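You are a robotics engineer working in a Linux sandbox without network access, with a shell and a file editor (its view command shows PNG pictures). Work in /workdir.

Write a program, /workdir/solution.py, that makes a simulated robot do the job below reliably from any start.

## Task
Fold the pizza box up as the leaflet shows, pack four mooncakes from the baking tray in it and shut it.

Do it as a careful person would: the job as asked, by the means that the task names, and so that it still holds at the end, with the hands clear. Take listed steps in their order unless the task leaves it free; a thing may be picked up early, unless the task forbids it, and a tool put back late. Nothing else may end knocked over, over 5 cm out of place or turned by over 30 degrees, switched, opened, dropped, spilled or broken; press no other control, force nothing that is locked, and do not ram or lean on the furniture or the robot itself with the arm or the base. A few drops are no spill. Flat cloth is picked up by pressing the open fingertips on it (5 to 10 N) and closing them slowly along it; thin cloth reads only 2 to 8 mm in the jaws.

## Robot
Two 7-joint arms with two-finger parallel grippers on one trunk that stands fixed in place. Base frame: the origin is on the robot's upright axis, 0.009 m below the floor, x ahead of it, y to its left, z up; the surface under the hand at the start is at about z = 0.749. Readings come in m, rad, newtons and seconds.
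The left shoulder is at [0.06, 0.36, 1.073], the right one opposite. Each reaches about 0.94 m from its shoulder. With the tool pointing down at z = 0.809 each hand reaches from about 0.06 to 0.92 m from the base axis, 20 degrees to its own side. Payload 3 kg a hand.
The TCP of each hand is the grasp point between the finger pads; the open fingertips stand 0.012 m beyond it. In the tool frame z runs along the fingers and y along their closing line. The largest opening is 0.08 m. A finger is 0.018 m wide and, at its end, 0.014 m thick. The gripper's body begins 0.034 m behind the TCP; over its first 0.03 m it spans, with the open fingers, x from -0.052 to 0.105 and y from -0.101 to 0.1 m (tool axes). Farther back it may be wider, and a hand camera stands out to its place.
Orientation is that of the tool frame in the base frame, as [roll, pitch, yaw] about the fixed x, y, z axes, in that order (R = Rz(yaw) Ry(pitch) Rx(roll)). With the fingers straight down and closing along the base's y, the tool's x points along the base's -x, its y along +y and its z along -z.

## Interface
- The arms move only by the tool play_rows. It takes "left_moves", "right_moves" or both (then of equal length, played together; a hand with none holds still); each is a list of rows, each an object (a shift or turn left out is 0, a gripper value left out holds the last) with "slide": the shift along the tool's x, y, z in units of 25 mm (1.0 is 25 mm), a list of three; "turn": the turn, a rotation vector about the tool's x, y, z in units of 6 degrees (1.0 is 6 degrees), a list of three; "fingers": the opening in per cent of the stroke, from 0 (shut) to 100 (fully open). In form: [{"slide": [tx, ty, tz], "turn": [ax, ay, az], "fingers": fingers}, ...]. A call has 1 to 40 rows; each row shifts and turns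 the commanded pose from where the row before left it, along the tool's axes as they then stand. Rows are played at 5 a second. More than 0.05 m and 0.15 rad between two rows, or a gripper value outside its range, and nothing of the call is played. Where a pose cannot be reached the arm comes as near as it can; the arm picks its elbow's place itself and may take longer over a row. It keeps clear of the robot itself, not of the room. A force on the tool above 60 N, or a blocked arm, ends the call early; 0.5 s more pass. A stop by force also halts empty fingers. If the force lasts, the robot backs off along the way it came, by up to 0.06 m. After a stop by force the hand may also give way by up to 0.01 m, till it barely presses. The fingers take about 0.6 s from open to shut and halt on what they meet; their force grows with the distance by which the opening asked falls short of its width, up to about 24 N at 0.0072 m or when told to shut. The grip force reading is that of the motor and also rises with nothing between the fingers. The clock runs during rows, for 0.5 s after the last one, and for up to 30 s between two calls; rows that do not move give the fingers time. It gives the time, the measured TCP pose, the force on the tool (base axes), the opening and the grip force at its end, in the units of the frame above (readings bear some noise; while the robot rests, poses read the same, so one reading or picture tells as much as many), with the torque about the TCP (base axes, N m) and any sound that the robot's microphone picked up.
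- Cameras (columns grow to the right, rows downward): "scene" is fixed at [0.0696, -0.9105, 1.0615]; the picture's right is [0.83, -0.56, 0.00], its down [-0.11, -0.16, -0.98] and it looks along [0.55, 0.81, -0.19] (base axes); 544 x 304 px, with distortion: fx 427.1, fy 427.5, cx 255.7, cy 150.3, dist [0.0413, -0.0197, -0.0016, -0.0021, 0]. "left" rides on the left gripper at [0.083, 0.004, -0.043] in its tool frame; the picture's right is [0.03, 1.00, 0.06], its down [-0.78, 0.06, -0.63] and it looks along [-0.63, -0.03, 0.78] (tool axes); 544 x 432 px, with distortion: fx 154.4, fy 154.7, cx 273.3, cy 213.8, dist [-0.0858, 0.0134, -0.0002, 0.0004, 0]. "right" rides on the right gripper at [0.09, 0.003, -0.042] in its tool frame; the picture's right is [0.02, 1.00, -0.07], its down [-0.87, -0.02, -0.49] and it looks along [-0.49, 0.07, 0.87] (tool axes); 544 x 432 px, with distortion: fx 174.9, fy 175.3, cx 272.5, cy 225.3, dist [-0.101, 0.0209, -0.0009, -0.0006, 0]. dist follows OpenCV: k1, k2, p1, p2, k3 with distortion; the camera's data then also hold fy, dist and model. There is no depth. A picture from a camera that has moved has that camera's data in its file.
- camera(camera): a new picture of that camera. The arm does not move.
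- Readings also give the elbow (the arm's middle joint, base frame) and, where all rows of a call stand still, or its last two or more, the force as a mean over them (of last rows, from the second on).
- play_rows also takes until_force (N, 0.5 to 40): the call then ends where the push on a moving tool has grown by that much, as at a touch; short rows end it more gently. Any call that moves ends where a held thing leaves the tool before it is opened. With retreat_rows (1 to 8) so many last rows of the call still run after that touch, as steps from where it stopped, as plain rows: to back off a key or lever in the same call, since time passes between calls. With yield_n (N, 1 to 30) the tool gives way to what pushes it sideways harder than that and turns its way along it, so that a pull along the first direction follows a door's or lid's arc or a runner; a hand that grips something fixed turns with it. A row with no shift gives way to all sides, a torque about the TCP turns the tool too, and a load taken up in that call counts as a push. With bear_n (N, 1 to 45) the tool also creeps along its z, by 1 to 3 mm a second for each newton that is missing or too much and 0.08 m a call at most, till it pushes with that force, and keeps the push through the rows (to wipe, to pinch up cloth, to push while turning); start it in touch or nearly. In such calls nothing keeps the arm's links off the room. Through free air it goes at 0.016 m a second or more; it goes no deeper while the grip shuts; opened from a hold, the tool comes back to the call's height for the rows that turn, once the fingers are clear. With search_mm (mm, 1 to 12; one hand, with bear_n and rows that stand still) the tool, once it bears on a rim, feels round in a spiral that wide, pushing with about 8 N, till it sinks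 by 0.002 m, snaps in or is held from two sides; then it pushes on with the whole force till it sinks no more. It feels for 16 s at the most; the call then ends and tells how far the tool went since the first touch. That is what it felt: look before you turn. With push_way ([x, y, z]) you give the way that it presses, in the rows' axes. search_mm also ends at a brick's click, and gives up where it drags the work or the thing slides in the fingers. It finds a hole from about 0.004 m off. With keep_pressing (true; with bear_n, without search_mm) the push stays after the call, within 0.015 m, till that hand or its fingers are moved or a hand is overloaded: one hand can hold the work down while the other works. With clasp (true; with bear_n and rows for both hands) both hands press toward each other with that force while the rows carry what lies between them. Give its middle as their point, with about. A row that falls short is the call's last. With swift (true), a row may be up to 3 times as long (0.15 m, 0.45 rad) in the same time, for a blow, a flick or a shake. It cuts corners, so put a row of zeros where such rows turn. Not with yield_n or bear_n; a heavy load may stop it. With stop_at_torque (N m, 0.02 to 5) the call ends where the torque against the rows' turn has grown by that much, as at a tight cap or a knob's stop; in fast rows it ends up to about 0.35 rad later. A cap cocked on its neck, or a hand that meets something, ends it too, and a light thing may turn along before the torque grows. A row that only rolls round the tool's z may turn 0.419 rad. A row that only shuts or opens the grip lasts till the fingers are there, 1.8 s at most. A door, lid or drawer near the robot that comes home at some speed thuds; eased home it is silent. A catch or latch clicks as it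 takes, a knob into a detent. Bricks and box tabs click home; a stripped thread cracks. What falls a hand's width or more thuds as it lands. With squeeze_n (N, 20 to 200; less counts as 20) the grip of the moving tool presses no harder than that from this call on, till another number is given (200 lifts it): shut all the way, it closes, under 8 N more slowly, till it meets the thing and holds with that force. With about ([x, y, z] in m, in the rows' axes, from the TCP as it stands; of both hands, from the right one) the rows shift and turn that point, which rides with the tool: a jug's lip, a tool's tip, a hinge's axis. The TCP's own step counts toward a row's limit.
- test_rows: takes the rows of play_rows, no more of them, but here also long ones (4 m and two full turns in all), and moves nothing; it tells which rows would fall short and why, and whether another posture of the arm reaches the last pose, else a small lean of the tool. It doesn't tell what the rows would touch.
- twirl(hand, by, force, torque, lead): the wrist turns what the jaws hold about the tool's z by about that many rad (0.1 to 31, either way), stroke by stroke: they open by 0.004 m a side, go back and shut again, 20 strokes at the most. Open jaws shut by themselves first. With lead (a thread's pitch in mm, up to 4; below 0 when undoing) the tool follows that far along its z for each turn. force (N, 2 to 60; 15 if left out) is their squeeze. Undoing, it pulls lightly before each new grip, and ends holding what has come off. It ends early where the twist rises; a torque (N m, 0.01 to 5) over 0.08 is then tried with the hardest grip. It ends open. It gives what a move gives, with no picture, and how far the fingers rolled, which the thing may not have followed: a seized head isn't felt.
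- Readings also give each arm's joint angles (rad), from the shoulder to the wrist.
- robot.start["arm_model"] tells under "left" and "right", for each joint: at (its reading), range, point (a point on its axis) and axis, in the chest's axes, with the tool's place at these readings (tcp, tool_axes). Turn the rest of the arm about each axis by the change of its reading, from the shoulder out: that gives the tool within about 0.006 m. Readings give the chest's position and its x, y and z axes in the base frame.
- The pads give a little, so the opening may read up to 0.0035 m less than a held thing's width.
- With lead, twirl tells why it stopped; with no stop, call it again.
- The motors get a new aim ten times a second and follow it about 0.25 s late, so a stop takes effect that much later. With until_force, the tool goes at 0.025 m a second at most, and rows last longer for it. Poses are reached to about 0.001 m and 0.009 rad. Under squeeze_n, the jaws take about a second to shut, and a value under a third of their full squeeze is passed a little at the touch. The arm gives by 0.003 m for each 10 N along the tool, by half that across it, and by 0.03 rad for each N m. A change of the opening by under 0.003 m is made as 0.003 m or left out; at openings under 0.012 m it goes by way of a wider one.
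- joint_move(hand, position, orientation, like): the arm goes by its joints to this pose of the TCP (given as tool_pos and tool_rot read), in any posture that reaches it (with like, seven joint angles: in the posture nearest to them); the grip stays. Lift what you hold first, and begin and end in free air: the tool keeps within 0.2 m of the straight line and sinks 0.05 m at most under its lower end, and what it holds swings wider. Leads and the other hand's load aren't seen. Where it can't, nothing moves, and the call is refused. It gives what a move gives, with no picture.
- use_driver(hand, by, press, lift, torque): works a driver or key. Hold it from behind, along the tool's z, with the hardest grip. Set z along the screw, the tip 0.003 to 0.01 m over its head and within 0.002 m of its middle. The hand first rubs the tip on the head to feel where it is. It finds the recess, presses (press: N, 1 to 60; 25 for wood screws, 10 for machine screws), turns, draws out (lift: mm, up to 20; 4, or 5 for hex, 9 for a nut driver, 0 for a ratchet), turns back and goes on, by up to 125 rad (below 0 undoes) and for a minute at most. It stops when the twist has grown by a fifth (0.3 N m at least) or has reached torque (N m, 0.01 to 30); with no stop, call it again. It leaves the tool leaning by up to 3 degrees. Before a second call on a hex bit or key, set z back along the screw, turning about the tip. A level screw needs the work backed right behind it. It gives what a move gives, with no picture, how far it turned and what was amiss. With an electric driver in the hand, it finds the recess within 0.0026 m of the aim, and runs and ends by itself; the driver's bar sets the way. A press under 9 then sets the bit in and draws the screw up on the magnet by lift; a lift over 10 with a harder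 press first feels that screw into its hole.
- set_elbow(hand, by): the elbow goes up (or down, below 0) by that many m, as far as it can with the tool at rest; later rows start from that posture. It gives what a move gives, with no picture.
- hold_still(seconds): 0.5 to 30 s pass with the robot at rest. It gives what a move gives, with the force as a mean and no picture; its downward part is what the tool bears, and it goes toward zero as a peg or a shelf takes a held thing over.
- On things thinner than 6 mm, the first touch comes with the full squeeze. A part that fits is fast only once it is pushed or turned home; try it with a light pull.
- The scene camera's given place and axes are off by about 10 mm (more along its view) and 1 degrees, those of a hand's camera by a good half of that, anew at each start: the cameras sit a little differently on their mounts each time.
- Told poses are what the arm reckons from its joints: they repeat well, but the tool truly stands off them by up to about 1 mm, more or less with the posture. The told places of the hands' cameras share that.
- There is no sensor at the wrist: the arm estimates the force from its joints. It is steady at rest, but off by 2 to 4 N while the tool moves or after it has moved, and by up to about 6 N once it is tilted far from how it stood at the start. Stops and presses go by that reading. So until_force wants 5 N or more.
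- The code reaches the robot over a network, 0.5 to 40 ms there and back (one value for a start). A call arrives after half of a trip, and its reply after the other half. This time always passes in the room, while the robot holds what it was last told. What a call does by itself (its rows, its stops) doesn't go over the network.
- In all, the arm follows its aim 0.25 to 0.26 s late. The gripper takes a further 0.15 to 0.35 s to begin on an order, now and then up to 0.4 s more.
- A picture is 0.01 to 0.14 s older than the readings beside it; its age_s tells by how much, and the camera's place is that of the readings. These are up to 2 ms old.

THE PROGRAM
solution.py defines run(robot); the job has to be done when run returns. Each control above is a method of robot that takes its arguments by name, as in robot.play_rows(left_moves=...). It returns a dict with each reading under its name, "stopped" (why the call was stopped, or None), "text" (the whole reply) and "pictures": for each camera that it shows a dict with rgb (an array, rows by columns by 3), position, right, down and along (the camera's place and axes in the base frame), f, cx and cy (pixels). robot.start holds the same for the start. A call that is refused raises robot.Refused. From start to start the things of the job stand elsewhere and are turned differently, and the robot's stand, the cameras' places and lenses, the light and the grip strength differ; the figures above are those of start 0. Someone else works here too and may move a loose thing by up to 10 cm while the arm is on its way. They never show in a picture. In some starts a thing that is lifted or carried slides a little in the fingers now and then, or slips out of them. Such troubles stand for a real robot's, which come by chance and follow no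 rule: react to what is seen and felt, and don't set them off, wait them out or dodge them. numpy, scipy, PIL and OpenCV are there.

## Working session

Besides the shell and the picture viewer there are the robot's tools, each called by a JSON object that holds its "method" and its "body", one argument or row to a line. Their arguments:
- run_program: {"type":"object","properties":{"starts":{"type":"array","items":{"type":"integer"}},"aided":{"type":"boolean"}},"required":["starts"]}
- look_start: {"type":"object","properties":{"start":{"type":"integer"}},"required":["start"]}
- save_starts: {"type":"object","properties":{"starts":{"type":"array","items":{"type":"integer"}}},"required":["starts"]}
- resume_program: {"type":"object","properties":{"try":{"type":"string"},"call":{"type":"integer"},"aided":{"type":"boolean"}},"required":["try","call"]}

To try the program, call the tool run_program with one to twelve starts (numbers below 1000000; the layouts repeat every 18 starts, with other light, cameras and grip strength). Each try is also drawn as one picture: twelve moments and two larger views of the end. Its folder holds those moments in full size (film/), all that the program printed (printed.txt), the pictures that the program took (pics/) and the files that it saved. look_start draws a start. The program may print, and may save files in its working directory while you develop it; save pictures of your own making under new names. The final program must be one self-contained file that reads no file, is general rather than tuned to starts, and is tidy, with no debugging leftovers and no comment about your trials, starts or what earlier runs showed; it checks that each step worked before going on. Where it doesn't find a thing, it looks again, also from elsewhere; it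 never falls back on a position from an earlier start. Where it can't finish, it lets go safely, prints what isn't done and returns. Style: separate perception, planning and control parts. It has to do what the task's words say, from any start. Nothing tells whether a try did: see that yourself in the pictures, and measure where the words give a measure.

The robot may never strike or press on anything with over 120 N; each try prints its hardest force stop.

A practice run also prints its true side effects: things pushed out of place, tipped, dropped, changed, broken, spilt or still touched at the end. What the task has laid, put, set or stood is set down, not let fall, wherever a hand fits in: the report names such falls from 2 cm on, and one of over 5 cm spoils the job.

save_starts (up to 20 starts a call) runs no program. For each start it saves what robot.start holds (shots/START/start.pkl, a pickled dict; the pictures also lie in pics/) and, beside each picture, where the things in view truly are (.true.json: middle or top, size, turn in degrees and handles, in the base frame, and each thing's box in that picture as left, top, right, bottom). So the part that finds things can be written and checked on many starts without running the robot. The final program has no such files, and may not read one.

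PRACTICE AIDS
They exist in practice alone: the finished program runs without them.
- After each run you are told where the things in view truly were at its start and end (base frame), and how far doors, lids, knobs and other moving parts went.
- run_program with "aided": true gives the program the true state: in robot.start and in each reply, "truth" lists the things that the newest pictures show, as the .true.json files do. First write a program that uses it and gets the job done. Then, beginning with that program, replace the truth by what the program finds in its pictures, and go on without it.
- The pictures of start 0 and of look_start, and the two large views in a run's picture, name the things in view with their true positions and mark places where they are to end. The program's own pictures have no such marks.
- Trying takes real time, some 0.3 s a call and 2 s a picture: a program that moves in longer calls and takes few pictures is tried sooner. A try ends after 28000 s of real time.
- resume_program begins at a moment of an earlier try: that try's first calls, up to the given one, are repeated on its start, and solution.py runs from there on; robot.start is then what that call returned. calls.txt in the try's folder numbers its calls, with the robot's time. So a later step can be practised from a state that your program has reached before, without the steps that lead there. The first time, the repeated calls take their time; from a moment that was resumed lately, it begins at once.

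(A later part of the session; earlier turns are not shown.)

{"method": "run_program", "body": {
  "starts": [30,26,42,48,49,50,51,52],
  "aided": true
}}

```text
start 30: the program ran to its end; ended at 725 s after 401 calls; force stops 0; side effects: none; picture: runs/094_start30/film.png
truly, at the start (base frame, m): pizza box middle [0.549, -0.17, 0.736], turned -159.0 degrees; mooncake middle [0.648, 0.081, 0.749], turned -164.0 degrees; pizza box inside top [0.549, -0.171, 0.738], turned -159.0 degrees; mooncake middle [0.596, 0.189, 0.749], turned 63.0 degrees; mooncake middle [0.697, 0.206, 0.749], turned 19.0 degrees; mooncake middle [0.559, 0.13, 0.749], turned 106.0 degrees; pizza box back wall middle [0.589, -0.273, 0.736], turned to -0.0 degrees (shut 90.0, open 0.0); pizza box left back ear middle [0.687, -0.234, 0.736], turned to 0.0 degrees (shut 90.0, open 0.0); pizza box lid middle [0.627, -0.371, 0.736], turned to 0.0 degrees (shut 90.0, open 0.0); pizza box left lid wing middle [0.718, -0.339, 0.736], turned to 0.0 degrees (shut 90.0, open 0.0); pizza box left side middle [0.647, -0.131, 0.736], turned to 0.0 degrees (shut 90.0, open 0.0); pizza box right back ear middle [0.491, -0.311, 0.736], turned to 0.0 degrees (shut 90.0, open 0.0); pizza box right lid wing middle [0.54, -0.409, 0.736], turned to 0.0 degrees (shut 90.0, open 0.0); pizza box lid flap middle [0.664, -0.465, 0.736], turned to 0.0 degrees (shut 90.0, open 0.0); pizza box right side middle [0.45, -0.208, 0.736], turned to 0.0 degrees (shut 90.0, open 0.0); box leaflet middle [0.941, -0.18, 0.867], turned -90.0 degrees
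truly, at the end (base frame, m): pizza box middle [0.496, -0.225, 0.736], turned 179.0 degrees; pizza box wall top middle [0.497, -0.141, 0.784], turned to 86.1 degrees (shut 90.0, open 0.0); pizza box lid middle [0.496, -0.232, 0.782], turned to 94.1 degrees (shut 90.0, open 0.0); pizza box right lid wing middle [0.42, -0.228, 0.763], turned to 95.4 degrees (shut 90.0, open 0.0); pizza box right side middle [0.415, -0.223, 0.76], turned to 90.8 degrees (shut 90.0, open 0.0); pizza box inner wall middle [0.497, -0.145, 0.761], turned to 93.0 degrees (shut 90.0, open 0.0); pizza box lid flap middle [0.497, -0.149, 0.76], turned to 85.6 degrees (shut 90.0, open 0.0); pizza box front wall middle [0.497, -0.138, 0.76], turned to 89.4 degrees (shut 90.0, open 0.0); pizza box back wall middle [0.495, -0.312, 0.76], turned to 87.5 degrees (shut 90.0, open 0.0); pizza box left lid wing middle [0.571, -0.23, 0.763], turned to 95.1 degrees (shut 90.0, open 0.0); pizza box left side middle [0.578, -0.226, 0.76], turned to 89.4 degrees (shut 90.0, open 0.0); baking tray middle [0.632, 0.159, 0.741], turned 164.0 degrees
truly, parts that move: pizza box back wall turns from 90 (shut) to 0 (open) degrees: -0 at the start, -0.6 to 90.5 on the way, 87.5 at the end; pizza box left back ear turns from 90 (shut) to 0 (open) degrees: 0 at the start, 0 to 157 on the way, 89.5 at the end; pizza box lid turns from 90 (shut) to 0 (open) degrees: 0 at the start, -4.4 to 94.1 on the way, 94.1 at the end; pizza box left lid wing turns from 90 (shut) to 0 (open) degrees: 0 at the start, 0 to 160.5 on the way, 95.1 at the end; pizza box left side turns from 90 (shut) to 0 (open) degrees: 0 at the start, 0 to 98.4 on the way, 89.4 at the end; pizza box right back ear turns from 90 (shut) to 0 (open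) degrees: 0 at the start, -7.5 to 159.3 on the way, 89.5 at the end; pizza box right lid wing turns from 90 (shut) to 0 (open) degrees: 0 at the start, 0 to 160.8 on the way, 95.4 at the end; pizza box lid flap turns from 90 (shut) to 0 (open) degrees: 0 at the start, 0 to 109.3 on the way, 85.6 at the end
done 401 LOOK 1.00 #0,-0,1 y-0 BW=86(88)±1 LID=92(94)±1

start 26: the program ran to its end; ended at 723 s after 398 calls; force stops 0; side effects: none; picture: runs/094_start26/film.png
truly, at the start (base frame, m): pizza box middle [0.532, -0.24, 0.75], turned 171.0 degrees; mooncake middle [0.742, 0.08, 0.763], turned 27.0 degrees; pizza box inside top [0.531, -0.242, 0.751], turned 171.0 degrees; mooncake middle [0.683, 0.029, 0.763], turned -139.0 degrees; mooncake middle [0.598, 0.118, 0.763], turned 76.0 degrees; mooncake middle [0.651, 0.168, 0.763], turned -49.0 degrees; baking tray middle [0.671, 0.106, 0.755], turned -138.0 degrees; pizza box back wall middle [0.515, -0.349, 0.75], turned to -0.0 degrees (shut 90.0, open 0.0); pizza box left back ear middle [0.619, -0.365, 0.75], turned to 0.0 degrees (shut 90.0, open 0.0); pizza box left side middle [0.636, -0.256, 0.75], turned to 0.0 degrees (shut 90.0, open 0.0); pizza box lid middle [0.499, -0.454, 0.75], turned to 0.0 degrees (shut 90.0, open 0.0); pizza box left lid wing middle [0.593, -0.471, 0.75], turned to 0.0 degrees (shut 90.0, open 0.0); box leaflet middle [0.802, -0.284, 0.881], turned -110.0 degrees; pizza box right back ear middle [0.411, -0.333, 0.75], turned to 0.0 degrees (shut 90.0, open 0.0); pizza box right side middle [0.427, -0.224, 0.75], turned to 0.0 degrees (shut 90.0, open 0.0); pizza box right lid wing middle [0.404, -0.442, 0.75], turned to 0.0 degrees (shut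 90.0, open 0.0)
truly, at the end (base frame, m): pizza box middle [0.47, -0.247, 0.75], turned -167.0 degrees; pizza box wall top middle [0.452, -0.166, 0.798], turned to 87.9 degrees (shut 90.0, open 0.0); pizza box lid middle [0.472, -0.253, 0.796], turned to 93.2 degrees (shut 90.0, open 0.0); pizza box right lid wing middle [0.398, -0.267, 0.777], turned to 95.6 degrees (shut 90.0, open 0.0); pizza box right side middle [0.391, -0.265, 0.774], turned to 90.4 degrees (shut 90.0, open 0.0); pizza box lid flap middle [0.454, -0.173, 0.774], turned to 86.7 degrees (shut 90.0, open 0.0); pizza box front wall middle [0.451, -0.162, 0.774], turned to 89.4 degrees (shut 90.0, open 0.0); pizza box back wall middle [0.489, -0.332, 0.774], turned to 88.4 degrees (shut 90.0, open 0.0); pizza box left side middle [0.55, -0.229, 0.774], turned to 89.4 degrees (shut 90.0, open 0.0); box leaflet middle [0.802, -0.284, 0.881], turned -110.0 degrees; baking tray middle [0.671, 0.105, 0.755], turned -138.0 degrees
truly, parts that move: pizza box back wall turns from 90 (shut) to 0 (open) degrees: -0 at the start, -0.7 to 90.5 on the way, 88.4 at the end; pizza box left back ear turns from 90 (shut) to 0 (open) degrees: 0 at the start, 0 to 156.3 on the way, 89.5 at the end; pizza box left side turns from 90 (shut) to 0 (open) degrees: 0 at the start, -0.1 to 101.1 on the way, 89.4 at the end; pizza box lid turns from 90 (shut) to 0 (open) degrees: 0 at the start, -6.2 to 93.2 on the way, 93.2 at the end; pizza box left lid wing turns from 90 (shut) to 0 (open) degrees: 0 at the start, 0 to 160.6 on the way, 95.4 at the end; pizza box right back ear turns from 90 (shut) to 0 (open) degrees: 0 at the start, -7.5 to 156.9 on the way, 89.5 at the end; pizza box right side turns from 90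 (shut) to 0 (open) degrees: 0 at the start, 0 to 139.7 on the way, 90.4 at the end; pizza box right lid wing turns from 90 (shut) to 0 (open) degrees: 0 at the start, 0 to 161.4 on the way, 95.6 at the end
done 398 LOOK 0.99 #0,0,1 y0 BW=87(88)±1 LID=93(93)±6

start 42: the program ran to its end; ended at 690 s after 389 calls; force stops 0; side effects: none; picture: runs/094_start42/film.png
truly, at the start (base frame, m): pizza box middle [0.532, -0.189, 0.743], turned 133.0 degrees; mooncake middle [0.554, 0.086, 0.757], turned 39.0 degrees; pizza box inside top [0.531, -0.19, 0.744], turned 133.0 degrees; mooncake middle [0.627, 0.059, 0.757], turned -17.0 degrees; mooncake middle [0.556, 0.165, 0.757], turned 32.0 degrees; mooncake middle [0.645, 0.127, 0.757], turned -28.0 degrees; pizza box left side middle [0.604, -0.267, 0.743], turned to -0.0 degrees (shut 90.0, open 0.0); pizza box back wall middle [0.451, -0.264, 0.743], turned to -0.0 degrees (shut 90.0, open 0.0); pizza box left back ear middle [0.523, -0.341, 0.743], turned to 0.0 degrees (shut 90.0, open 0.0); pizza box right side middle [0.461, -0.111, 0.743], turned to 0.0 degrees (shut 90.0, open 0.0); pizza box front wall middle [0.614, -0.114, 0.743], turned to -0.0 degrees (shut 90.0, open 0.0); pizza box right back ear middle [0.38, -0.186, 0.743], turned to 0.0 degrees (shut 90.0, open 0.0); pizza box left front ear middle [0.687, -0.19, 0.743], turned to -0.0 degrees (shut 90.0, open 0.0); pizza box wall top middle [0.634, -0.095, 0.743], turned to -0.0 degrees (shut 90.0, open 0.0); baking tray middle [0.603, 0.11, 0.747], turned 2.0 degrees; pizza box lid middle [0.373, -0.336, 0.743], turned to -0.0 degrees (shut 90.0, open 0.0)
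truly, at the end (base frame, m): pizza box middle [0.486, -0.235, 0.743], turned -177.0 degrees; pizza box inside top [0.486, -0.236, 0.744], turned -177.0 degrees; pizza box wall top middle [0.482, -0.151, 0.791], turned to 89.4 degrees (shut 90.0, open 0.0); pizza box lid middle [0.486, -0.242, 0.789], turned to 94.0 degrees (shut 90.0, open 0.0); pizza box right lid wing middle [0.41, -0.243, 0.77], turned to 92.3 degrees (shut 90.0, open 0.0); pizza box right side middle [0.405, -0.238, 0.767], turned to 91.5 degrees (shut 90.0, open 0.0); pizza box lid flap middle [0.482, -0.159, 0.767], turned to 85.6 degrees (shut 90.0, open 0.0); pizza box inner wall middle [0.482, -0.155, 0.767], turned to 89.8 degrees (shut 90.0, open 0.0); pizza box front wall middle [0.482, -0.148, 0.767], turned to 89.4 degrees (shut 90.0, open 0.0); pizza box back wall middle [0.49, -0.322, 0.767], turned to 87.5 degrees (shut 90.0, open 0.0); pizza box left lid wing middle [0.562, -0.235, 0.77], turned to 93.7 degrees (shut 90.0, open 0.0); pizza box left side middle [0.567, -0.231, 0.767], turned to 89.5 degrees (shut 90.0, open 0.0); baking tray middle [0.603, 0.11, 0.747], turned 2.0 degrees; box leaflet middle [0.835, -0.12, 0.874], turned -89.0 degrees
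truly, parts that move: pizza box left side turns from 90 (shut) to 0 (open) degrees: -0 at the start, -0 to 97.2 on the way, 89.5 at the end; pizza box back wall turns from 90 (shut) to 0 (open) degrees: -0 at the start, -0.4 to 90.5 on the way, 87.5 at the end; pizza box left back ear turns from 90 (shut) to 0 (open) degrees: 0 at the start, 0 to 156.5 on the way, 89.4 at the end; pizza box right side turns from 90 (shut) to 0 (open) degrees: 0 at the start, 0 to 138.4 on the way, 91.5 at the end; pizza box front wall turns from 90 (shut) to 0 (open) degrees: -0 at the start, -0 to 90.6 on the way, 89.4 at the end; pizza box right back ear turns from 90 (shut) to 0 (open) degrees: 0 at the start, -5 to 159.1 on the way, 89.5 at the end; pizza box left front ear turns from 90 (shut) to 0 (open) degrees: -0 at the start, -0 to 138.5 on the way, 89.6 at the end; pizza box wall top turns from 90 (shut) to 0 (open) degrees: -0 at the start, -0 to 96.4 on the way, 89.4 at the end
done 389 LOOK 0.97 #1,1,2 y-0 BW=87(88)±1 LID=92(94)±1

start 48: the program ran to its end; ended at 725 s after 404 calls; force stops 0; side effects: none; picture: runs/094_start48/film.png
truly, at the start (base frame, m): pizza box middle [0.549, -0.17, 0.736], turned -159.0 degrees; mooncake middle [0.648, 0.081, 0.749], turned -164.0 degrees; pizza box inside top [0.549, -0.171, 0.738], turned -159.0 degrees; mooncake middle [0.596, 0.189, 0.749], turned 63.0 degrees; mooncake middle [0.697, 0.206, 0.749], turned 19.0 degrees; mooncake middle [0.559, 0.13, 0.749], turned 106.0 degrees; pizza box right side middle [0.45, -0.208, 0.736], turned to 0.0 degrees (shut 90.0, open 0.0); pizza box right back ear middle [0.491, -0.311, 0.736], turned to 0.0 degrees (shut 90.0, open 0.0); pizza box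 back wall middle [0.589, -0.273, 0.736], turned to -0.0 degrees (shut 90.0, open 0.0); pizza box right front ear middle [0.409, -0.104, 0.736], turned to -0.0 degrees (shut 90.0, open 0.0); pizza box front wall middle [0.508, -0.067, 0.736], turned to -0.0 degrees (shut 90.0, open 0.0); baking tray middle [0.632, 0.159, 0.741], turned 164.0 degrees; pizza box wall top middle [0.498, -0.041, 0.736], turned to -0.0 degrees (shut 90.0, open 0.0); pizza box left side middle [0.647, -0.131, 0.736], turned to 0.0 degrees (shut 90.0, open 0.0); pizza box inner wall middle [0.488, -0.016, 0.736], turned to 0.0 degrees (shut 90.0, open 0.0); pizza box left back ear middle [0.687, -0.234, 0.736], turned to 0.0 degrees (shut 90.0, open 0.0)
truly, at the end (base frame, m): pizza box inside top [0.506, -0.216, 0.738], turned -176.0 degrees; pizza box wall top middle [0.5, -0.131, 0.784], turned to 90.0 degrees (shut 90.0, open 0.0); pizza box lid middle [0.507, -0.222, 0.782], turned to 94.2 degrees (shut 90.0, open 0.0); pizza box right lid wing middle [0.431, -0.224, 0.763], turned to 93.0 degrees (shut 90.0, open 0.0); pizza box right side middle [0.426, -0.22, 0.76], turned to 91.5 degrees (shut 90.0, open 0.0); pizza box lid flap middle [0.501, -0.14, 0.76], turned to 85.5 degrees (shut 90.0, open 0.0); pizza box inner wall middle [0.501, -0.135, 0.761], turned to 89.1 degrees (shut 90.0, open 0.0); pizza box front wall middle [0.5, -0.128, 0.76], turned to 89.4 degrees (shut 90.0, open 0.0); pizza box back wall middle [0.512, -0.302, 0.76], turned to 87.5 degrees (shut 90.0, open 0.0); pizza box right back ear middle [0.458, -0.302, 0.759], turned to 89.5 degrees (shut 90.0, open 0.0); pizza box left side middle [0.588, -0.209, 0.76], turned to 89.5 degrees (shut 90.0, open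 0.0); baking tray middle [0.632, 0.159, 0.741], turned 164.0 degrees
truly, parts that move: pizza box right side turns from 90 (shut) to 0 (open) degrees: 0 at the start, 0 to 138.1 on the way, 91.5 at the end; pizza box right back ear turns from 90 (shut) to 0 (open) degrees: 0 at the start, -5.1 to 157.8 on the way, 89.5 at the end; pizza box back wall turns from 90 (shut) to 0 (open) degrees: -0 at the start, -0.4 to 90.5 on the way, 87.5 at the end; pizza box right front ear turns from 90 (shut) to 0 (open) degrees: -0 at the start, -4.9 to 141.8 on the way, 89.6 at the end; pizza box front wall turns from 90 (shut) to 0 (open) degrees: -0 at the start, -0 to 90.7 on the way, 89.4 at the end; pizza box wall top turns from 90 (shut) to 0 (open) degrees: -0 at the start, -0 to 97.8 on the way, 90 at the end; pizza box left side turns from 90 (shut) to 0 (open) degrees: 0 at the start, 0 to 100.3 on the way, 89.5 at the end; pizza box inner wall turns from 90 (shut) to 0 (open) degrees: 0 at the start, 0 to 101.4 on the way, 89.1 at the end
done 404 LOOK 0.97 #0,-0,1 y-0 BW=87(88)±1 LID=93(94)±6

start 49: the program ran to its end; ended at 768 s after 422 calls; force stops 0; side effects: none; picture: runs/094_start49/film.png
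truly, at the start (base frame, m): pizza box middle [0.489, -0.173, 0.746], turned 174.0 degrees; mooncake middle [0.572, 0.177, 0.759], turned -54.0 degrees; pizza box inside top [0.488, -0.175, 0.747], turned 174.0 degrees; mooncake middle [0.525, 0.084, 0.759], turned -26.0 degrees; mooncake middle [0.614, 0.039, 0.759], turned -72.0 degrees; mooncake middle [0.623, 0.116, 0.759], turned -98.0 degrees; baking tray middle [0.586, 0.112, 0.751], turned -20.0 degrees; pizza box left back ear middle [0.581, -0.294, 0.746], turned to 0.0 degrees (shut 90.0, open 0.0); pizza box back wall middle [0.476, -0.283, 0.746], turned to -0.0 degrees (shut 90.0, open 0.0); pizza box left side middle [0.594, -0.185, 0.746], turned to 0.0 degrees (shut 90.0, open 0.0); pizza box left lid wing middle [0.559, -0.402, 0.746], turned to 0.0 degrees (shut 90.0, open 0.0); pizza box lid middle [0.465, -0.388, 0.746], turned to 0.0 degrees (shut 90.0, open 0.0); pizza box right back ear middle [0.372, -0.271, 0.746], turned to 0.0 degrees (shut 90.0, open 0.0); pizza box right side middle [0.384, -0.161, 0.746], turned to 0.0 degrees (shut 90.0, open 0.0); pizza box left front ear middle [0.606, -0.073, 0.746], turned to -0.0 degrees (shut 90.0, open 0.0); pizza box front wall middle [0.501, -0.063, 0.746], turned to -0.0 degrees (shut 90.0, open 0.0)
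truly, at the end (base frame, m): pizza box middle [0.479, -0.241, 0.746], turned -171.0 degrees; pizza box inside top [0.479, -0.242, 0.747], turned -171.0 degrees; pizza box wall top middle [0.465, -0.158, 0.794], turned to 87.9 degrees (shut 90.0, open 0.0); pizza box lid middle [0.48, -0.246, 0.791], turned to 92.5 degrees (shut 90.0, open 0.0); pizza box right lid wing middle [0.405, -0.256, 0.773], turned to 95.8 degrees (shut 90.0, open 0.0); pizza box right side middle [0.398, -0.254, 0.77], turned to 89.8 degrees (shut 90.0, open 0.0); pizza box lid flap middle [0.466, -0.166, 0.769], turned to 87.6 degrees (shut 90.0, open 0.0); pizza box front wall middle [0.464, -0.155, 0.77], turned to 89.4 degrees (shut 90.0, open 0.0); pizza box back wall middle [0.493, -0.326, 0.77], turned to 89.5 degrees (shut 90.0, open 0.0); pizza box right back ear middle [0.438, -0.332, 0.77], turned to 89.6 degrees (shut 90.0, open 0.0); pizza box left lid wing middle [0.553, -0.231, 0.773], turned to 95.2 degrees (shut 90.0, open 0.0); pizza box left side middle [0.559, -0.227, 0.77], turned to 89.4 degrees (shut 90.0, open 0.0); box leaflet middle [0.848, -0.337, 0.877], turned -111.0 degrees; baking tray middle [0.586, 0.112, 0.751], turned -20.0 degrees
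truly, parts that move: pizza box left back ear turns from 90 (shut) to 0 (open) degrees: 0 at the start, 0 to 157.9 on the way, 89.5 at the end; pizza box back wall turns from 90 (shut) to 0 (open) degrees: -0 at the start, -0.4 to 90.5 on the way, 89.5 at the end; pizza box left side turns from 90 (shut) to 0 (open) degrees: 0 at the start, 0 to 100.1 on the way, 89.4 at the end; pizza box left lid wing turns from 90 (shut) to 0 (open) degrees: 0 at the start, 0 to 160.3 on the way, 95.2 at the end; pizza box lid turns from 90 (shut) to 0 (open) degrees: 0 at the start, -6 to 92.5 on the way, 92.5 at the end; pizza box right back ear turns from 90 (shut) to 0 (open) degrees: 0 at the start, -7 to 160.4 on the way, 89.6 at the end; pizza box right side turns from 90 (shut) to 0 (open) degrees: 0 at the start, 0 to 139.4 on the way, 89.8 at the end; pizza box left front ear turns from 90 (shut) to 0 (open) degrees: -0 at the start, -0 to 139.3 on the way, 89.6 at the end
done 422 LOOK 1.00 #-0,1,2 y-0 BW=88(90)±1 LID=93(92)±6

start 50: the program ran to its end; ended at 734 s after 406 calls; force stops 0; side effects: none; picture: runs/094_start50/film.png
truly, at the start (base frame, m): pizza box middle [0.641, -0.21, 0.741], turned 149.0 degrees; mooncake middle [0.538, 0.224, 0.755], turned -105.0 degrees; pizza box inside top [0.64, -0.212, 0.743], turned 149.0 degrees; mooncake middle [0.621, 0.114, 0.755], turned -56.0 degrees; mooncake middle [0.654, 0.172, 0.755], turned 60.0 degrees; mooncake middle [0.545, 0.114, 0.755], turned -53.0 degrees; baking tray middle [0.589, 0.157, 0.745], turned -106.0 degrees; pizza box back wall middle [0.584, -0.305, 0.741], turned to -0.0 degrees (shut 90.0, open 0.0); pizza box left back ear middle [0.674, -0.359,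 0.741], turned to 0.0 degrees (shut 90.0, open 0.0); pizza box lid middle [0.529, -0.396, 0.741], turned to 0.0 degrees (shut 90.0, open 0.0); pizza box left side middle [0.731, -0.265, 0.741], turned to 0.0 degrees (shut 90.0, open 0.0); pizza box left lid wing middle [0.609, -0.448, 0.741], turned to 0.0 degrees (shut 90.0, open 0.0); pizza box right back ear middle [0.494, -0.25, 0.741], turned to 0.0 degrees (shut 90.0, open 0.0); pizza box right side middle [0.55, -0.156, 0.741], turned to 0.0 degrees (shut 90.0, open 0.0); pizza box right lid wing middle [0.446, -0.349, 0.741], turned to 0.0 degrees (shut 90.0, open 0.0); pizza box right front ear middle [0.609, -0.06, 0.741], turned to -0.0 degrees (shut 90.0, open 0.0)
truly, at the end (base frame, m): pizza box middle [0.534, -0.195, 0.741], turned 171.0 degrees; pizza box wall top middle [0.547, -0.113, 0.789], turned to 87.7 degrees (shut 90.0, open 0.0); pizza box lid middle [0.533, -0.201, 0.787], turned to 92.3 degrees (shut 90.0, open 0.0); pizza box right lid wing middle [0.459, -0.186, 0.769], turned to 96.2 degrees (shut 90.0, open 0.0); pizza box lid flap middle [0.546, -0.12, 0.766], turned to 87.8 degrees (shut 90.0, open 0.0); pizza box right side middle [0.453, -0.182, 0.765], turned to 90.3 degrees (shut 90.0, open 0.0); pizza box front wall middle [0.548, -0.109, 0.765], turned to 89.4 degrees (shut 90.0, open 0.0); pizza box back wall middle [0.52, -0.281, 0.765], turned to 89.0 degrees (shut 90.0, open 0.0); pizza box left side middle [0.614, -0.208, 0.765], turned to 89.3 degrees (shut 90.0, open 0.0); baking tray middle [0.589, 0.157, 0.745], turned -106.0 degrees
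truly, parts that move: pizza box back wall turns from 90 (shut) to 0 (open) degrees: -0 at the start, -0.7 to 90.5 on the way, 89 at the end; pizza box left back ear turns from 90 (shut) to 0 (open) degrees: 0 at the start, 0 to 157.9 on the way, 89.5 at the end; pizza box lid turns from 90 (shut) to 0 (open) degrees: 0 at the start, -4.2 to 92.3 on the way, 92.3 at the end; pizza box left side turns from 90 (shut) to 0 (open) degrees: 0 at the start, 0 to 97.1 on the way, 89.3 at the end; pizza box left lid wing turns from 90 (shut) to 0 (open) degrees: 0 at the start, 0 to 159.5 on the way, 94.7 at the end; pizza box right back ear turns from 90 (shut) to 0 (open) degrees: 0 at the start, -6.5 to 157.3 on the way, 89.5 at the end; pizza box right side turns from 90 (shut) to 0 (open) degrees: 0 at the start, 0 to 138.9 on the way, 90.3 at the end; pizza box right lid wing turns from 90 (shut) to 0 (open) degrees: 0 at the start, 0 to 161.9 on the way, 96.2 at the end
done 406 LOOK 1.00 #1,-0,1 y0 BW=89(89)±1 LID=93(92)±6

start 51: the program ran to its end; ended at 719 s after 394 calls; force stops 0; side effects: none; picture: runs/094_start51/film.png
truly, at the start (base frame, m): pizza box middle [0.459, -0.28, 0.74], turned 167.0 degrees; mooncake middle [0.383, 0.006, 0.754], turned 45.0 degrees; pizza box inside top [0.458, -0.281, 0.742], turned 167.0 degrees; mooncake middle [0.483, 0.022, 0.754], turned -43.0 degrees; mooncake middle [0.364, 0.099, 0.754], turned 12.0 degrees; mooncake middle [0.438, 0.097, 0.754], turned 51.0 degrees; pizza box left side middle [0.562, -0.304, 0.74], turned to 0.0 degrees (shut 90.0, open 0.0); pizza box front wall middle [0.484, -0.172, 0.74], turned to -0.0 degrees (shut 90.0, open 0.0); pizza box wall top middle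 [0.49, -0.145, 0.74], turned to -0.0 degrees (shut 90.0, open 0.0); pizza box left front ear middle [0.587, -0.194, 0.74], turned to -0.0 degrees (shut 90.0, open 0.0); pizza box right side middle [0.356, -0.255, 0.74], turned to 0.0 degrees (shut 90.0, open 0.0); pizza box back wall middle [0.433, -0.387, 0.74], turned to -0.0 degrees (shut 90.0, open 0.0); pizza box inner wall middle [0.496, -0.119, 0.74], turned to 0.0 degrees (shut 90.0, open 0.0); pizza box left back ear middle [0.536, -0.411, 0.74], turned to 0.0 degrees (shut 90.0, open 0.0); pizza box right front ear middle [0.382, -0.146, 0.74], turned to -0.0 degrees (shut 90.0, open 0.0); pizza box right back ear middle [0.331, -0.363, 0.74], turned to 0.0 degrees (shut 90.0, open 0.0)
truly, at the end (base frame, m): pizza box middle [0.524, -0.197, 0.74], turned 164.0 degrees; pizza box wall top middle [0.547, -0.116, 0.788], turned to 89.2 degrees (shut 90.0, open 0.0); pizza box lid middle [0.522, -0.203, 0.787], turned to 93.6 degrees (shut 90.0, open 0.0); pizza box right lid wing middle [0.45, -0.18, 0.768], turned to 94.4 degrees (shut 90.0, open 0.0); pizza box lid flap middle [0.544, -0.124, 0.766], turned to 86.1 degrees (shut 90.0, open 0.0); pizza box right side middle [0.446, -0.175, 0.764], turned to 90.9 degrees (shut 90.0, open 0.0); pizza box inner wall middle [0.546, -0.12, 0.765], turned to 89.9 degrees (shut 90.0, open 0.0); pizza box front wall middle [0.548, -0.113, 0.764], turned to 89.4 degrees (shut 90.0, open 0.0); pizza box back wall middle [0.5, -0.281, 0.764], turned to 87.5 degrees (shut 90.0, open 0.0); pizza box left lid wing middle [0.596, -0.221, 0.768], turned to 94.4 degrees (shut 90.0, open 0.0); pizza box left side middle [0.603, -0.219, 0.764], turned to 89.4 degrees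 (shut 90.0, open 0.0); baking tray middle [0.426, 0.062, 0.745], turned 100.0 degrees; box leaflet middle [0.832, -0.152, 0.871], turned -76.0 degrees
truly, parts that move: pizza box left side turns from 90 (shut) to 0 (open) degrees: 0 at the start, 0 to 97.8 on the way, 89.4 at the end; pizza box front wall turns from 90 (shut) to 0 (open) degrees: -0 at the start, -0 to 90.8 on the way, 89.4 at the end; pizza box wall top turns from 90 (shut) to 0 (open) degrees: -0 at the start, -0 to 96.5 on the way, 89.2 at the end; pizza box left front ear turns from 90 (shut) to 0 (open) degrees: -0 at the start, -0 to 138.6 on the way, 89.6 at the end; pizza box right side turns from 90 (shut) to 0 (open) degrees: 0 at the start, 0 to 139.3 on the way, 90.9 at the end; pizza box back wall turns from 90 (shut) to 0 (open) degrees: -0 at the start, -0.5 to 90.5 on the way, 87.5 at the end; pizza box inner wall turns from 90 (shut) to 0 (open) degrees: 0 at the start, 0 to 107.3 on the way, 89.9 at the end; pizza box left back ear turns from 90 (shut) to 0 (open) degrees: 0 at the start, 0 to 157.6 on the way, 89.4 at the end
done 394 LOOK 1.00 #0,-0,1 y-0 BW=86(88)±1 LID=92(94)±1

start 52: the program ran to its end; ended at 174 s after 101 calls; force stops 0; side effects: cake box left side is still touched; picture: runs/094_start52/film.png
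truly, at the start (base frame, m): pizza box middle [0.491, -0.081, 0.75], turned 171.0 degrees; mooncake middle [0.617, 0.208, 0.764], turned 54.0 degrees; pizza box inside top [0.49, -0.083, 0.751], turned 171.0 degrees; mooncake middle [0.537, 0.237, 0.764], turned -169.0 degrees; mooncake middle [0.64, 0.281, 0.764], turned 94.0 degrees; mooncake middle [0.565, 0.328, 0.764], turned -151.0 degrees; pizza box right side middle [0.386, -0.065, 0.75], turned to 0.0 degrees (shut 90.0, open 0.0); baking tray middle [0.586, 0.26, 0.754], turned 59.0 degrees; pizza box right front ear middle [0.404, 0.046, 0.75], turned to -0.0 degrees (shut 90.0, open 0.0); pizza box front wall middle [0.508, 0.028, 0.75], turned to -0.0 degrees (shut 90.0, open 0.0); pizza box right back ear middle [0.37, -0.174, 0.75], turned to 0.0 degrees (shut 90.0, open 0.0); pizza box wall top middle [0.512, 0.055, 0.75], turned to -0.0 degrees (shut 90.0, open 0.0); pizza box back wall middle [0.474, -0.191, 0.75], turned to -0.0 degrees (shut 90.0, open 0.0); pizza box inner wall middle [0.516, 0.082, 0.75], turned to 0.0 degrees (shut 90.0, open 0.0); pizza box left side middle [0.595, -0.097, 0.75], turned to 0.0 degrees (shut 90.0, open 0.0); pizza box left front ear middle [0.612, 0.014, 0.75], turned to -0.0 degrees (shut 90.0, open 0.0)
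truly, at the end (base frame, m): pizza box middle [0.548, -0.158, 0.75], turned 159.0 degrees; mooncake middle [0.617, 0.208, 0.764], turned 54.0 degrees; pizza box inside top [0.548, -0.16, 0.751], turned 159.0 degrees; mooncake middle [0.537, 0.237, 0.764], turned -169.0 degrees; mooncake middle [0.64, 0.281, 0.764], turned 94.0 degrees; mooncake middle [0.565, 0.328, 0.764], turned -151.0 degrees; pizza box left back ear middle [0.586, -0.29, 0.774], turned to 1.0 degrees (shut 90.0, open 0.0); pizza box left side middle [0.625, -0.187, 0.774], turned to 89.4 degrees (shut 90.0, open 0.0); pizza box right side middle [0.453, -0.122, 0.764], turned to 35.7 degrees (shut 90.0, open 0.0); pizza box back wall middle [0.509, -0.262, 0.75], turned to 0.0 degrees (shut 90.0, open 0.0); pizza box right front ear middle [0.493, -0.017, 0.764], turned to 0.3 degrees (shut 90.0, open 0.0); pizza box right back ear middle [0.415, -0.226, 0.764], turned to 0.0 degrees (shut 90.0, open 0.0); pizza box left lid wing middle [0.561, -0.397, 0.75], turned to 1.4 degrees (shut 90.0, open 0.0); pizza box left front ear middle [0.664, -0.081, 0.774], turned to 0.3 degrees (shut 90.0, open 0.0); pizza box front wall middle [0.587, -0.054, 0.75], turned to 0.7 degrees (shut 90.0, open 0.0); pizza box lid middle [0.472, -0.36, 0.75], turned to -0.0 degrees (shut 90.0, open 0.0)
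truly, parts that move: pizza box right side turns from 90 (shut) to 0 (open) degrees: 0 at the start, 0 to 65.4 on the way, 35.7 at the end; pizza box right front ear turns from 90 (shut) to 0 (open) degrees: -0 at the start, -0 to 0.3 on the way, 0.3 at the end; pizza box front wall turns from 90 (shut) to 0 (open) degrees: -0 at the start, -0.1 to 3.1 on the way, 0.7 at the end; pizza box right back ear turns from 90 (shut) to 0 (open) degrees: 0 at the start, 0 to 0 on the way, 0 at the end; pizza box wall top turns from 90 (shut) to 0 (open) degrees: -0 at the start, -0 to -0 on the way, 0 at the end; pizza box back wall turns from 90 (shut) to 0 (open) degrees: -0 at the start, -0.6 to 13.9 on the way, 0 at the end; pizza box inner wall turns from 90 (shut) to 0 (open) degrees: 0 at the start, 0 to 0.1 on the way, 0.1 at the end; pizza box left side turns from 90 (shut) to 0 (open) degrees: 0 at the start, 0 to 94.6 on the way, 89.4 at the end
FAILED 3 raise the sides a move ended early (out of reach)
96 l -49,-114,28 e -0.4,1.0,0.5 F 3,0,-1 w50 #1,-1,1 y0 t0 LS89 RS36
97 l -47,-125,63 e 0.7,0.4,0.4 F 1,1,-1 w50 #1,-1,1 y0 t0 LS89 RS36
98 l -31,-144,63 e 0.0,0.0,0.0 F 1,-1,0 w0 #1,-1,1 y0 t0 LS89 RS36 left hand out of reach, approached as far as the arm can: row 3 (row 3: joint 5, 6 at its end (1 is at the shoulder); short by 0.005 m and 0.07 rad)
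```

```bash
cd /workdir && ./lg 094_start52 1 4 170; for s in 30 26 48 49; do echo "-- $s"; ./lk 094_start$s | sed -n '8,27p' | cut -c1-100; done
```

```text
== 1 lay the blank ready 43 [486.3 -79.2 -98.3]
44 l -161,-90,110 e -0.5,-0.3,-0.3 F 0,0,1 w0 #-0,-0,1 
46 r 155,120,110 e -0.8,-0.4,0.1 F -1,1,1 w0 #-0,-0,1 
49 LOOK 0.99 #-1,-0,1 y0
50 l -160,-90,7 e 0.1,-0.3,-0.1 F 0,-0,1 w0 #-1,-0,1 
50 r 156,120,7 e 0.3,-0.3,-0.5 F -1,-1,0 w0 #-1,-0,1 
51 l -160,-89,0 e 0.0,0.0,0.0 F 1,0,1 w0 #-1,-0,1  stopped in row 5 (left hand): the force on the tool changed by as much as was asked; the commanded pose now lies on the
52 l -160,-89,0 e -0.1,-0.0,2.4 F -1,-2,12 w0 #-1,-0,1 
53 l -160,-90,6 e 0.4,-0.2,-0.7 F 1,0,-0 w0 #-1,-0,1 
54 r 157,121,0 e 0.0,0.0,0.0 F -0,-0,1 w0 #-1,-0,1  stopped in row 5 (right hand): the force on the tool changed by as much as was asked; the commanded pose now lies on t
55 r 157,120,0 e 0.0,-0.1,2.5 F 3,-1,9 w0 #-1,-0,1 
56 r 156,119,6 e -0.1,-0.9,-0.6 F -0,-0,0 w0 #-1,-0,1 
57 l -160,-90,1 e 0.4,-0.2,-0.8 F 1,-0,1 w0 #-1,-0,1 
57 r 155,120,2 e -0.7,-0.4,-0.1 F 0,-1,1 w0 #-1,-0,1 
58 l -157,-87,1 e 0.5,-0.3,-0.7 F 0,-1,0 w0 #-1,-0,1 
58 r 153,115,2 e -0.4,-1.0,-0.2 F -1,1,0 w0 #-1,-0,1 
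59 l -104,21,2 e 0.3,-0.4,0.1 F -1,-0,1 w0 #69,70,1 y-13 
59 r 243,150,2 e -0.4,-0.5,0.2 F -2,0,1 w0 #69,70,1 y-13 
60 l -159,-89,4 e 0.5,0.3,-0.0 F -0,-0,0 w0 #0,-1,1 
60 r 155,120,4 e -0.5,-0.6,0.1 F -0,1,1 w0 #0,-1,1 
61 l -160,-90,130 e -0.2,-0.9,0.1 F -0,0,0 w0 #0,-1,1 
61 r 155,119,130 e -0.5,-1.2,-0.5 F -0,-1,0 w0 #0,-1,1 
63 LOOK 0.99 #0,-0,1 y0
== 2 crease the sides 63 [ 546.1 -157.9 -111.3]
64 l -150,-21,191 e 0.1,-0.7,1.0 F 1,-0,1 w80 #0,-0,1 
66 r 169,69,171 e -0.7,-0.9,0.8 F 1,0,-0 w80 #0,-0,1 
69 LOOK 0.99 #1,-1,1 y0
70 r 10,99,21 e 0.1,-0.6,-0.7 F -3,-1,2 w80 #1,-1,1 
71 l -10,-153,7 e 0.2,-0.3,-0.0 F -1,-1,2 w0 #1,-1,1 
72 l -10,-152,0 e 0.0,0.0,0.0 F -0,-0,2 w0 #1,-1,1  stopped in row 5 (left hand): the force on the tool changed by as much as was asked; the commanded pose now lies on th
73 l -10,-152,0 e 0.1,0.0,2.4 F -1,-2,7 w0 #1,-1,1 
74 l -10,-152,7 e 0.2,0.0,-0.2 F 1,0,0 w0 #1,-1,1 
75 r 10,99,4 e 0.3,-0.7,11.4 F 8,-9,31 w80 #1,-1,1 
76 l -9,-141,1 e 0.6,-3.7,0.2 F -0,-11,3 w0 #0,1,1 
77 l -10,-74,135 e 0.5,-0.7,-0.4 F 3,-3,-3 w0 #-1,23,56 y-1 t42 LS42 RS8 FW2 BW14
78 wait #-1,23,56 y-1 t43 LS42 RS8 FW2 BW14
79 l -10,-147,61 e 0.1,0.4,-0.1 F 0,1,-1 w0 #-0,3,17 t11 LS11 FW2 BW2
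80 l -49,-115,27 e 0.8,0.3,0.5 F 2,1,-1 w60 #-0,3,17 t11 LS11 FW2 BW2
81 l -48,-81,71 e 0.2,-0.0,-0.3 F 1,-0,-2 w60 #-1,6,27 t19 LS19 FW2 BW5
82 l -48,-79,71 e 0.4,1.9,0.2 F 3,3,-2 w3 #-1,7,29 t20 LS20 RS33 FW3 BW5
83 r 10,100,71 e 0.3,-0.5,-0.5 F -2,0,2 w80 #-1,6,30 t20 LS20 RS34 BW4
84 l -47,-87,29 e 1.1,1.2,1.2 F 2,-0,1 w3 #-0,2,8 t5 LS20 RS57
85 l -47,-88,20 e 0.6,0.8,0.3 F 2,1,1 w3 #-1,2,3 t1 LS20 RS63
== 3 raise the sides 85 [ 547.1 -157.3 -111.4]
86 r 50,95,100 e 0.3,-0.4,-0.0 F -1,-1,1 w60 #-1,1,3 t1 LS20 RS63
88 LOOK 0.62 #-1,-0,3 LS=19(20)±2 RS=63(63)±4
89 r 50,109,6 e 0.0,-0.6,-0.2 F -1,-1,1 w60 #-1,-0,3 t1 LS20 RS63
90 r 51,64,39 e 1.0,2.1,0.7 F 1,5,-0 w60.5/1.9 #-0,-4,3 y-1 LS72 RS65
91 r 51,63,39 e 1.2,1.8,0.8 F 3,4,2 w24.8/2.2 #-0,-4,2 y-1 t1 LS95 RS65
92 r 53,82,17 e 0.0,0.6,0.5 F -0,2,2 w24.7/1.1 #-1,-3,3 t1 LS69 RS64
93 r 52,81,17 e -0.7,-0.7,0.5 F -3,-1,2 w3 #-0,-1,3 t1 LS90 RS63
94 l -48,-90,20 e -0.2,0.4,0.4 F 2,0,-1 w50 #1,-1,1 LS90 RS36
95 r 53,82,17 e 0.5,0.1,2.5 F 3,-1,8 w3 #1,-1,1 LS90 RS36
96 l -49,-114,28 e -0.4,1.0,0.5 F 3,0,-1 w50 #1,-1,1 LS89 RS36
97 l -47,-125,63 e 0.7,0.4,0.4 F 1,1,-1 w50 #1,-1,1 LS89 RS36
98 l -31,-144,63 e 0.0,0.0,0.0 F 1,-1,0 w0 #1,-1,1 LS89 RS36 left hand out of reach, approached as far as the arm can: row 3 (row 3: joint 5, 6 at its end (1 is at the sh
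FAILED a move ended early (out of reach)
-- 30
135 l -74,10,25 e 0.7,-0.0,2.7 F 1,0,5 w29.3/2.6 #0,-0,1 WT77 IW67
137 l -75,11,5 e 2.1,0.9,11.2 F -2,-7,23 w27.6/1.4 #-1,-0,1 LFE92 RFE92 WT91 IW67
138 wait #-1,-0,1 LFE92 RFE92 WT91 IW66
139 l -76,9,11 e 0.6,-0.6,-2.6 F 5,4,-2 w32.4/2.2 #-2,-2,5 t1 WT90 IW63
140 l -81,10,11 e 1.4,-0.5,-2.3 F 7,5,-4 w32.8/3.0 #-3,-2,6 t2 WT90 IW67
141 l -81,9,12 e 1.1,-0.5,-2.2 F 7,5,1 w22.1/27.0 #-3,-2,5 t2 WT87 IW76
142 l -83,10,14 e -0.7,-0.2,-1.1 F -1,1,-1 w9.3/26.6 #1,-1,5 t2 WT71 IW110 
143 l -83,10,14 e -0.6,-0.1,-0.8 F -2,1,-1 w9.3/27.1 #1,-1,5 t2 WT70 IW110 
144 l -83,10,15 e -0.6,0.2,0.2 F 1,0,1 w19 #-0,-1,3 t1 WT70 IW108
145 l -83,10,15 e -0.5,0.1,0.3 F 1,0,1 w14 #-0,-1,3 t1 WT70 IW108
146 l -83,10,15 e -0.5,0.1,0.3 F 1,0,1 w19 #-0,-1,3 t1 WT70 IW108
147 l -83,10,15 e -0.6,0.0,0.2 F -1,1,2 w10.2/13.4 #-0,-1,3 t1 WT70 IW108
148 l -82,13,7 e 1.1,2.5,18.5 F -7,-8,34 w11.0/3.2 #0,-0,1 WT70 IW108
149 wait #0,-0,1 WT70 IW108
150 l -81,13,7 e 2.2,2.5,18.3 F -6,-8,34 w15 #0,-0,1 WT69 IW109
151 l -81,13,7 e 2.2,2.5,16.3 F -6,-7,30 w15 #0,-0,1 WT69 IW109
152 l -82,13,7 e 1.0,2.6,16.3 F -9,-10,30 w10.3/27.0 #0,-0,1 WT70 IW108
153 wait #0,-0,1 WT70 IW109
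154 l -81,13,5 e 2.1,2.9,14.4 F -1,-3,26 w16 #0,-0,1 WT88 IW91 heard: click, click
155 l -83,10,13 e -0.4,-0.1,-0.3 F 1,1,1 w16 #-1,-0,1 WT88 IW91
-- 26
135 l -74,10,24 e 0.9,0.1,2.0 F 0,-1,3 w26.7/3.0 #1,1,1 y1 RFE92 WT79 IW69
136 l -74,10,4 e 2.7,0.1,11.5 F -1,-7,21 w29.4/1.4 #1,1,1 RFE92 WT92 IW66
137 wait #1,1,1 RFE92 WT92 IW64
138 l -76,10,11 e 1.4,-0.2,-1.9 F 5,2,-4 w32.8/2.5 #-2,-0,4 t2 WT90 IW62
139 l -80,9,11 e 2.1,-0.6,-1.9 F 9,3,-5 w33.0/2.5 #-2,-0,6 t3 WT90 IW67
140 l -80,10,12 e 1.6,-0.4,-1.4 F 6,2,2 w21.2/58.2 #-3,-0,6 t2 WT86 IW78
141 l -83,10,13 e -0.6,-0.0,-1.0 F -0,-2,-5 w9.0/58.2 #1,1,5 y1 t2 WT70 IW111
142 l -83,10,13 e -0.6,0.1,-0.7 F -1,-2,-5 w9.0/57.9 #1,1,5 y1 t2 WT69 IW111
143 l -83,10,12 e -0.7,0.4,-2.2 F 2,-1,-2 w19.1/0.9 #-0,0,3 t1 WT70 IW102
144 l -83,10,12 e -0.5,0.1,-1.6 F 2,-2,-3 w14.5/1.0 #-0,1,3 t1 WT70 IW104
145 l -82,10,12 e -0.1,0.1,-1.8 F 2,-1,-2 w18.5/1.2 #-1,1,2 t1 WT70 IW101
146 l -84,10,12 e 0.0,0.0,0.0 F 0,-2,-1 w9.5/3.2 #-0,0,2 t1 WT70 IW110 stopped in row 3 (left hand):
147 l -83,12,5 e 0.6,2.0,17.3 F -9,-12,32 w10.3/7.0 #-0,1,1 WT82 IW98 heard: click, click
148 wait #1,2,1 WT84 IW95
149 l -84,12,6 e -0.1,1.7,18.2 F 1,-0,3 w15 #-0,1,1 WT85 IW94
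150 l -82,12,5 e 1.7,2.2,14.7 F -4,-5,25 w15 #1,2,1 WT89 IW90
151 l -83,12,4 e 0.3,2.3,14.4 F -6,-6,27 w9.2/58.5 #1,2,1 WT91 IW90
152 wait #1,2,1 WT91 IW90
153 l -84,12,5 e -0.3,1.7,15.1 F 2,-1,3 w16 #-0,0,1 WT90 IW90
154 l -84,10,13 e -0.6,-0.0,-0.1 F -0,-1,-1 w16 #-0,0,2 WT90 IW90
-- 48
136 l -74,11,26 e 0.9,0.7,3.6 F 1,-1,7 w27.5/3.8 #0,-0,1 WT97 IW45
137 l -74,11,5 e 2.5,1.4,11.3 F -2,-4,21 w26.8/1.2 #0,1,1 WT96 IW62
138 wait #0,1,1 WT96 IW62
139 l -75,10,12 e 2.4,-0.3,-1.3 F 3,3,-4 w32.4/2.6 #-1,-1,6 t2 WT92 IW59
140 l -78,9,12 e 3.7,-0.8,-1.2 F 7,4,-5 w32.6/3.8 #-3,-1,7 t3 LS92 WT92 IW62 
141 l -81,9,11 e 1.3,-0.8,-2.1 F 5,4,-1 w20.0/54.3 #-2,-1,6 t3 WT82 IW85
142 l -83,10,13 e -0.6,-0.1,-1.6 F -1,0,-6 w9.2/53.5 #0,-0,6 t3 WT79 IW101 heard: click, click
143 l -83,10,13 e -0.6,0.1,-1.3 F -0,-0,-6 w9.2/54.5 #0,-0,6 t3 WT79 IW101
144 l -83,10,12 e -0.5,0.3,-2.0 F 0,-1,1 w19 #1,-0,1 WT79 IW100
145 l -83,10,13 e -0.5,0.2,-1.8 F 0,-1,1 w15 #1,-0,1 WT79 IW100
146 l -83,10,13 e -0.6,0.0,-1.7 F 0,-1,1 w19 #1,-0,1 WT79 IW100
147 l -82,10,12 e -0.0,0.2,-2.1 F 0,-0,1 w12 #1,-0,1 WT80 IW99
148 l -82,12,5 e 1.6,2.3,16.2 F -5,-7,30 w9.7/5.1 #1,1,1 WT90 IW91
149 wait #1,1,1 WT90 IW90
150 l -82,12,5 e 1.4,1.9,16.4 F 0,0,2 w16 #1,-0,1 WT90 IW89
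151 l -81,12,5 e 2.7,2.3,14.2 F -2,-3,24 w16 #1,1,1 WT90 IW89
152 l -82,13,5 e 1.6,2.7,14.2 F -3,-4,25 w9.2/53.5 #1,1,1 WT91 IW90
153 wait #1,1,1 WT91 IW90
154 l -82,13,5 e 1.5,2.5,14.3 F -1,-1,2 w16 #1,1,1 WT90 IW89
155 l -83,10,14 e -0.4,-0.1,0.7 F -0,-1,0 w16 #1,-0,1 WT90 IW89
-- 49
156 l -74,10,25 e 0.9,0.4,3.2 F -2,-1,5 w28.7/4.8 #-1,-0,2 RS87 RFE92 WT67 IW78
158 l -75,11,5 e 1.8,1.0,12.2 F -2,-9,22 w28.2/2.4 #-1,-0,2 WT91 IW66
159 wait #-1,-0,2 WT92 IW65
160 l -76,11,11 e 0.8,0.6,-1.8 F 4,-0,-2 w32.6/1.6 #-3,-1,5 t1 WT82 IW69
161 l -80,10,11 e 2.1,-0.1,-1.7 F 7,1,-3 w32.8/2.7 #-5,-1,6 t1 WT81 IW73
162 l -82,11,11 e 0.1,0.7,-1.6 F 3,-1,1 w17.5/44.0 #-3,-0,5 t1 WT77 IW92
163 l -83,11,13 e -1.0,0.6,-1.3 F -4,-0,-5 w9.2/43.7 #0,-0,6 t2 WT75 IW105
164 l -83,10,13 e -0.9,0.6,-1.1 F -4,-0,-4 w9.2/44.1 #0,-0,6 t2 WT75 IW106
165 l -83,10,12 e -1.2,0.5,-1.8 F -2,-1,0 w19 #-1,-0,3 t1 WT75 IW104
166 l -83,10,12 e -1.1,0.4,-1.8 F -1,-1,0 w15 #-1,-0,3 t1 WT76 IW103
167 l -83,10,12 e -1.2,0.5,-1.8 F -1,-1,0 w19 #-1,-0,3 t1 WT76 IW103
168 l -84,11,12 e -1.8,0.6,-1.7 F -2,-1,0 w9.5/3.6 #-1,-0,3 t1 WT77 IW103
169 l -83,12,6 e 0.4,2.2,17.8 F -10,-12,31 w10.1/6.4 #0,-0,2 WT85 IW94 heard: click, click
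170 wait #0,-0,2 WT89 IW90
171 l -84,12,6 e -0.2,2.2,17.8 F -2,-1,1 w14 #-1,-0,2 WT89 IW90
172 l -82,13,5 e 1.2,2.4,15.3 F -5,-7,26 w14 #0,-0,2 WT89 IW90
173 l -84,13,5 e -0.4,2.6,15.3 F -9,-10,26 w9.3/44.3 #0,-0,2 WT91 IW90
174 wait #0,-0,2 WT91 IW90
175 l -84,13,6 e -0.7,2.5,15.8 F -2,-2,0 w16 #-1,-0,2 WT90 IW89
176 l -83,11,14 e -0.2,0.6,0.7 F -0,-1,-1 w16 #-1,-0,2 WT90 IW89
```

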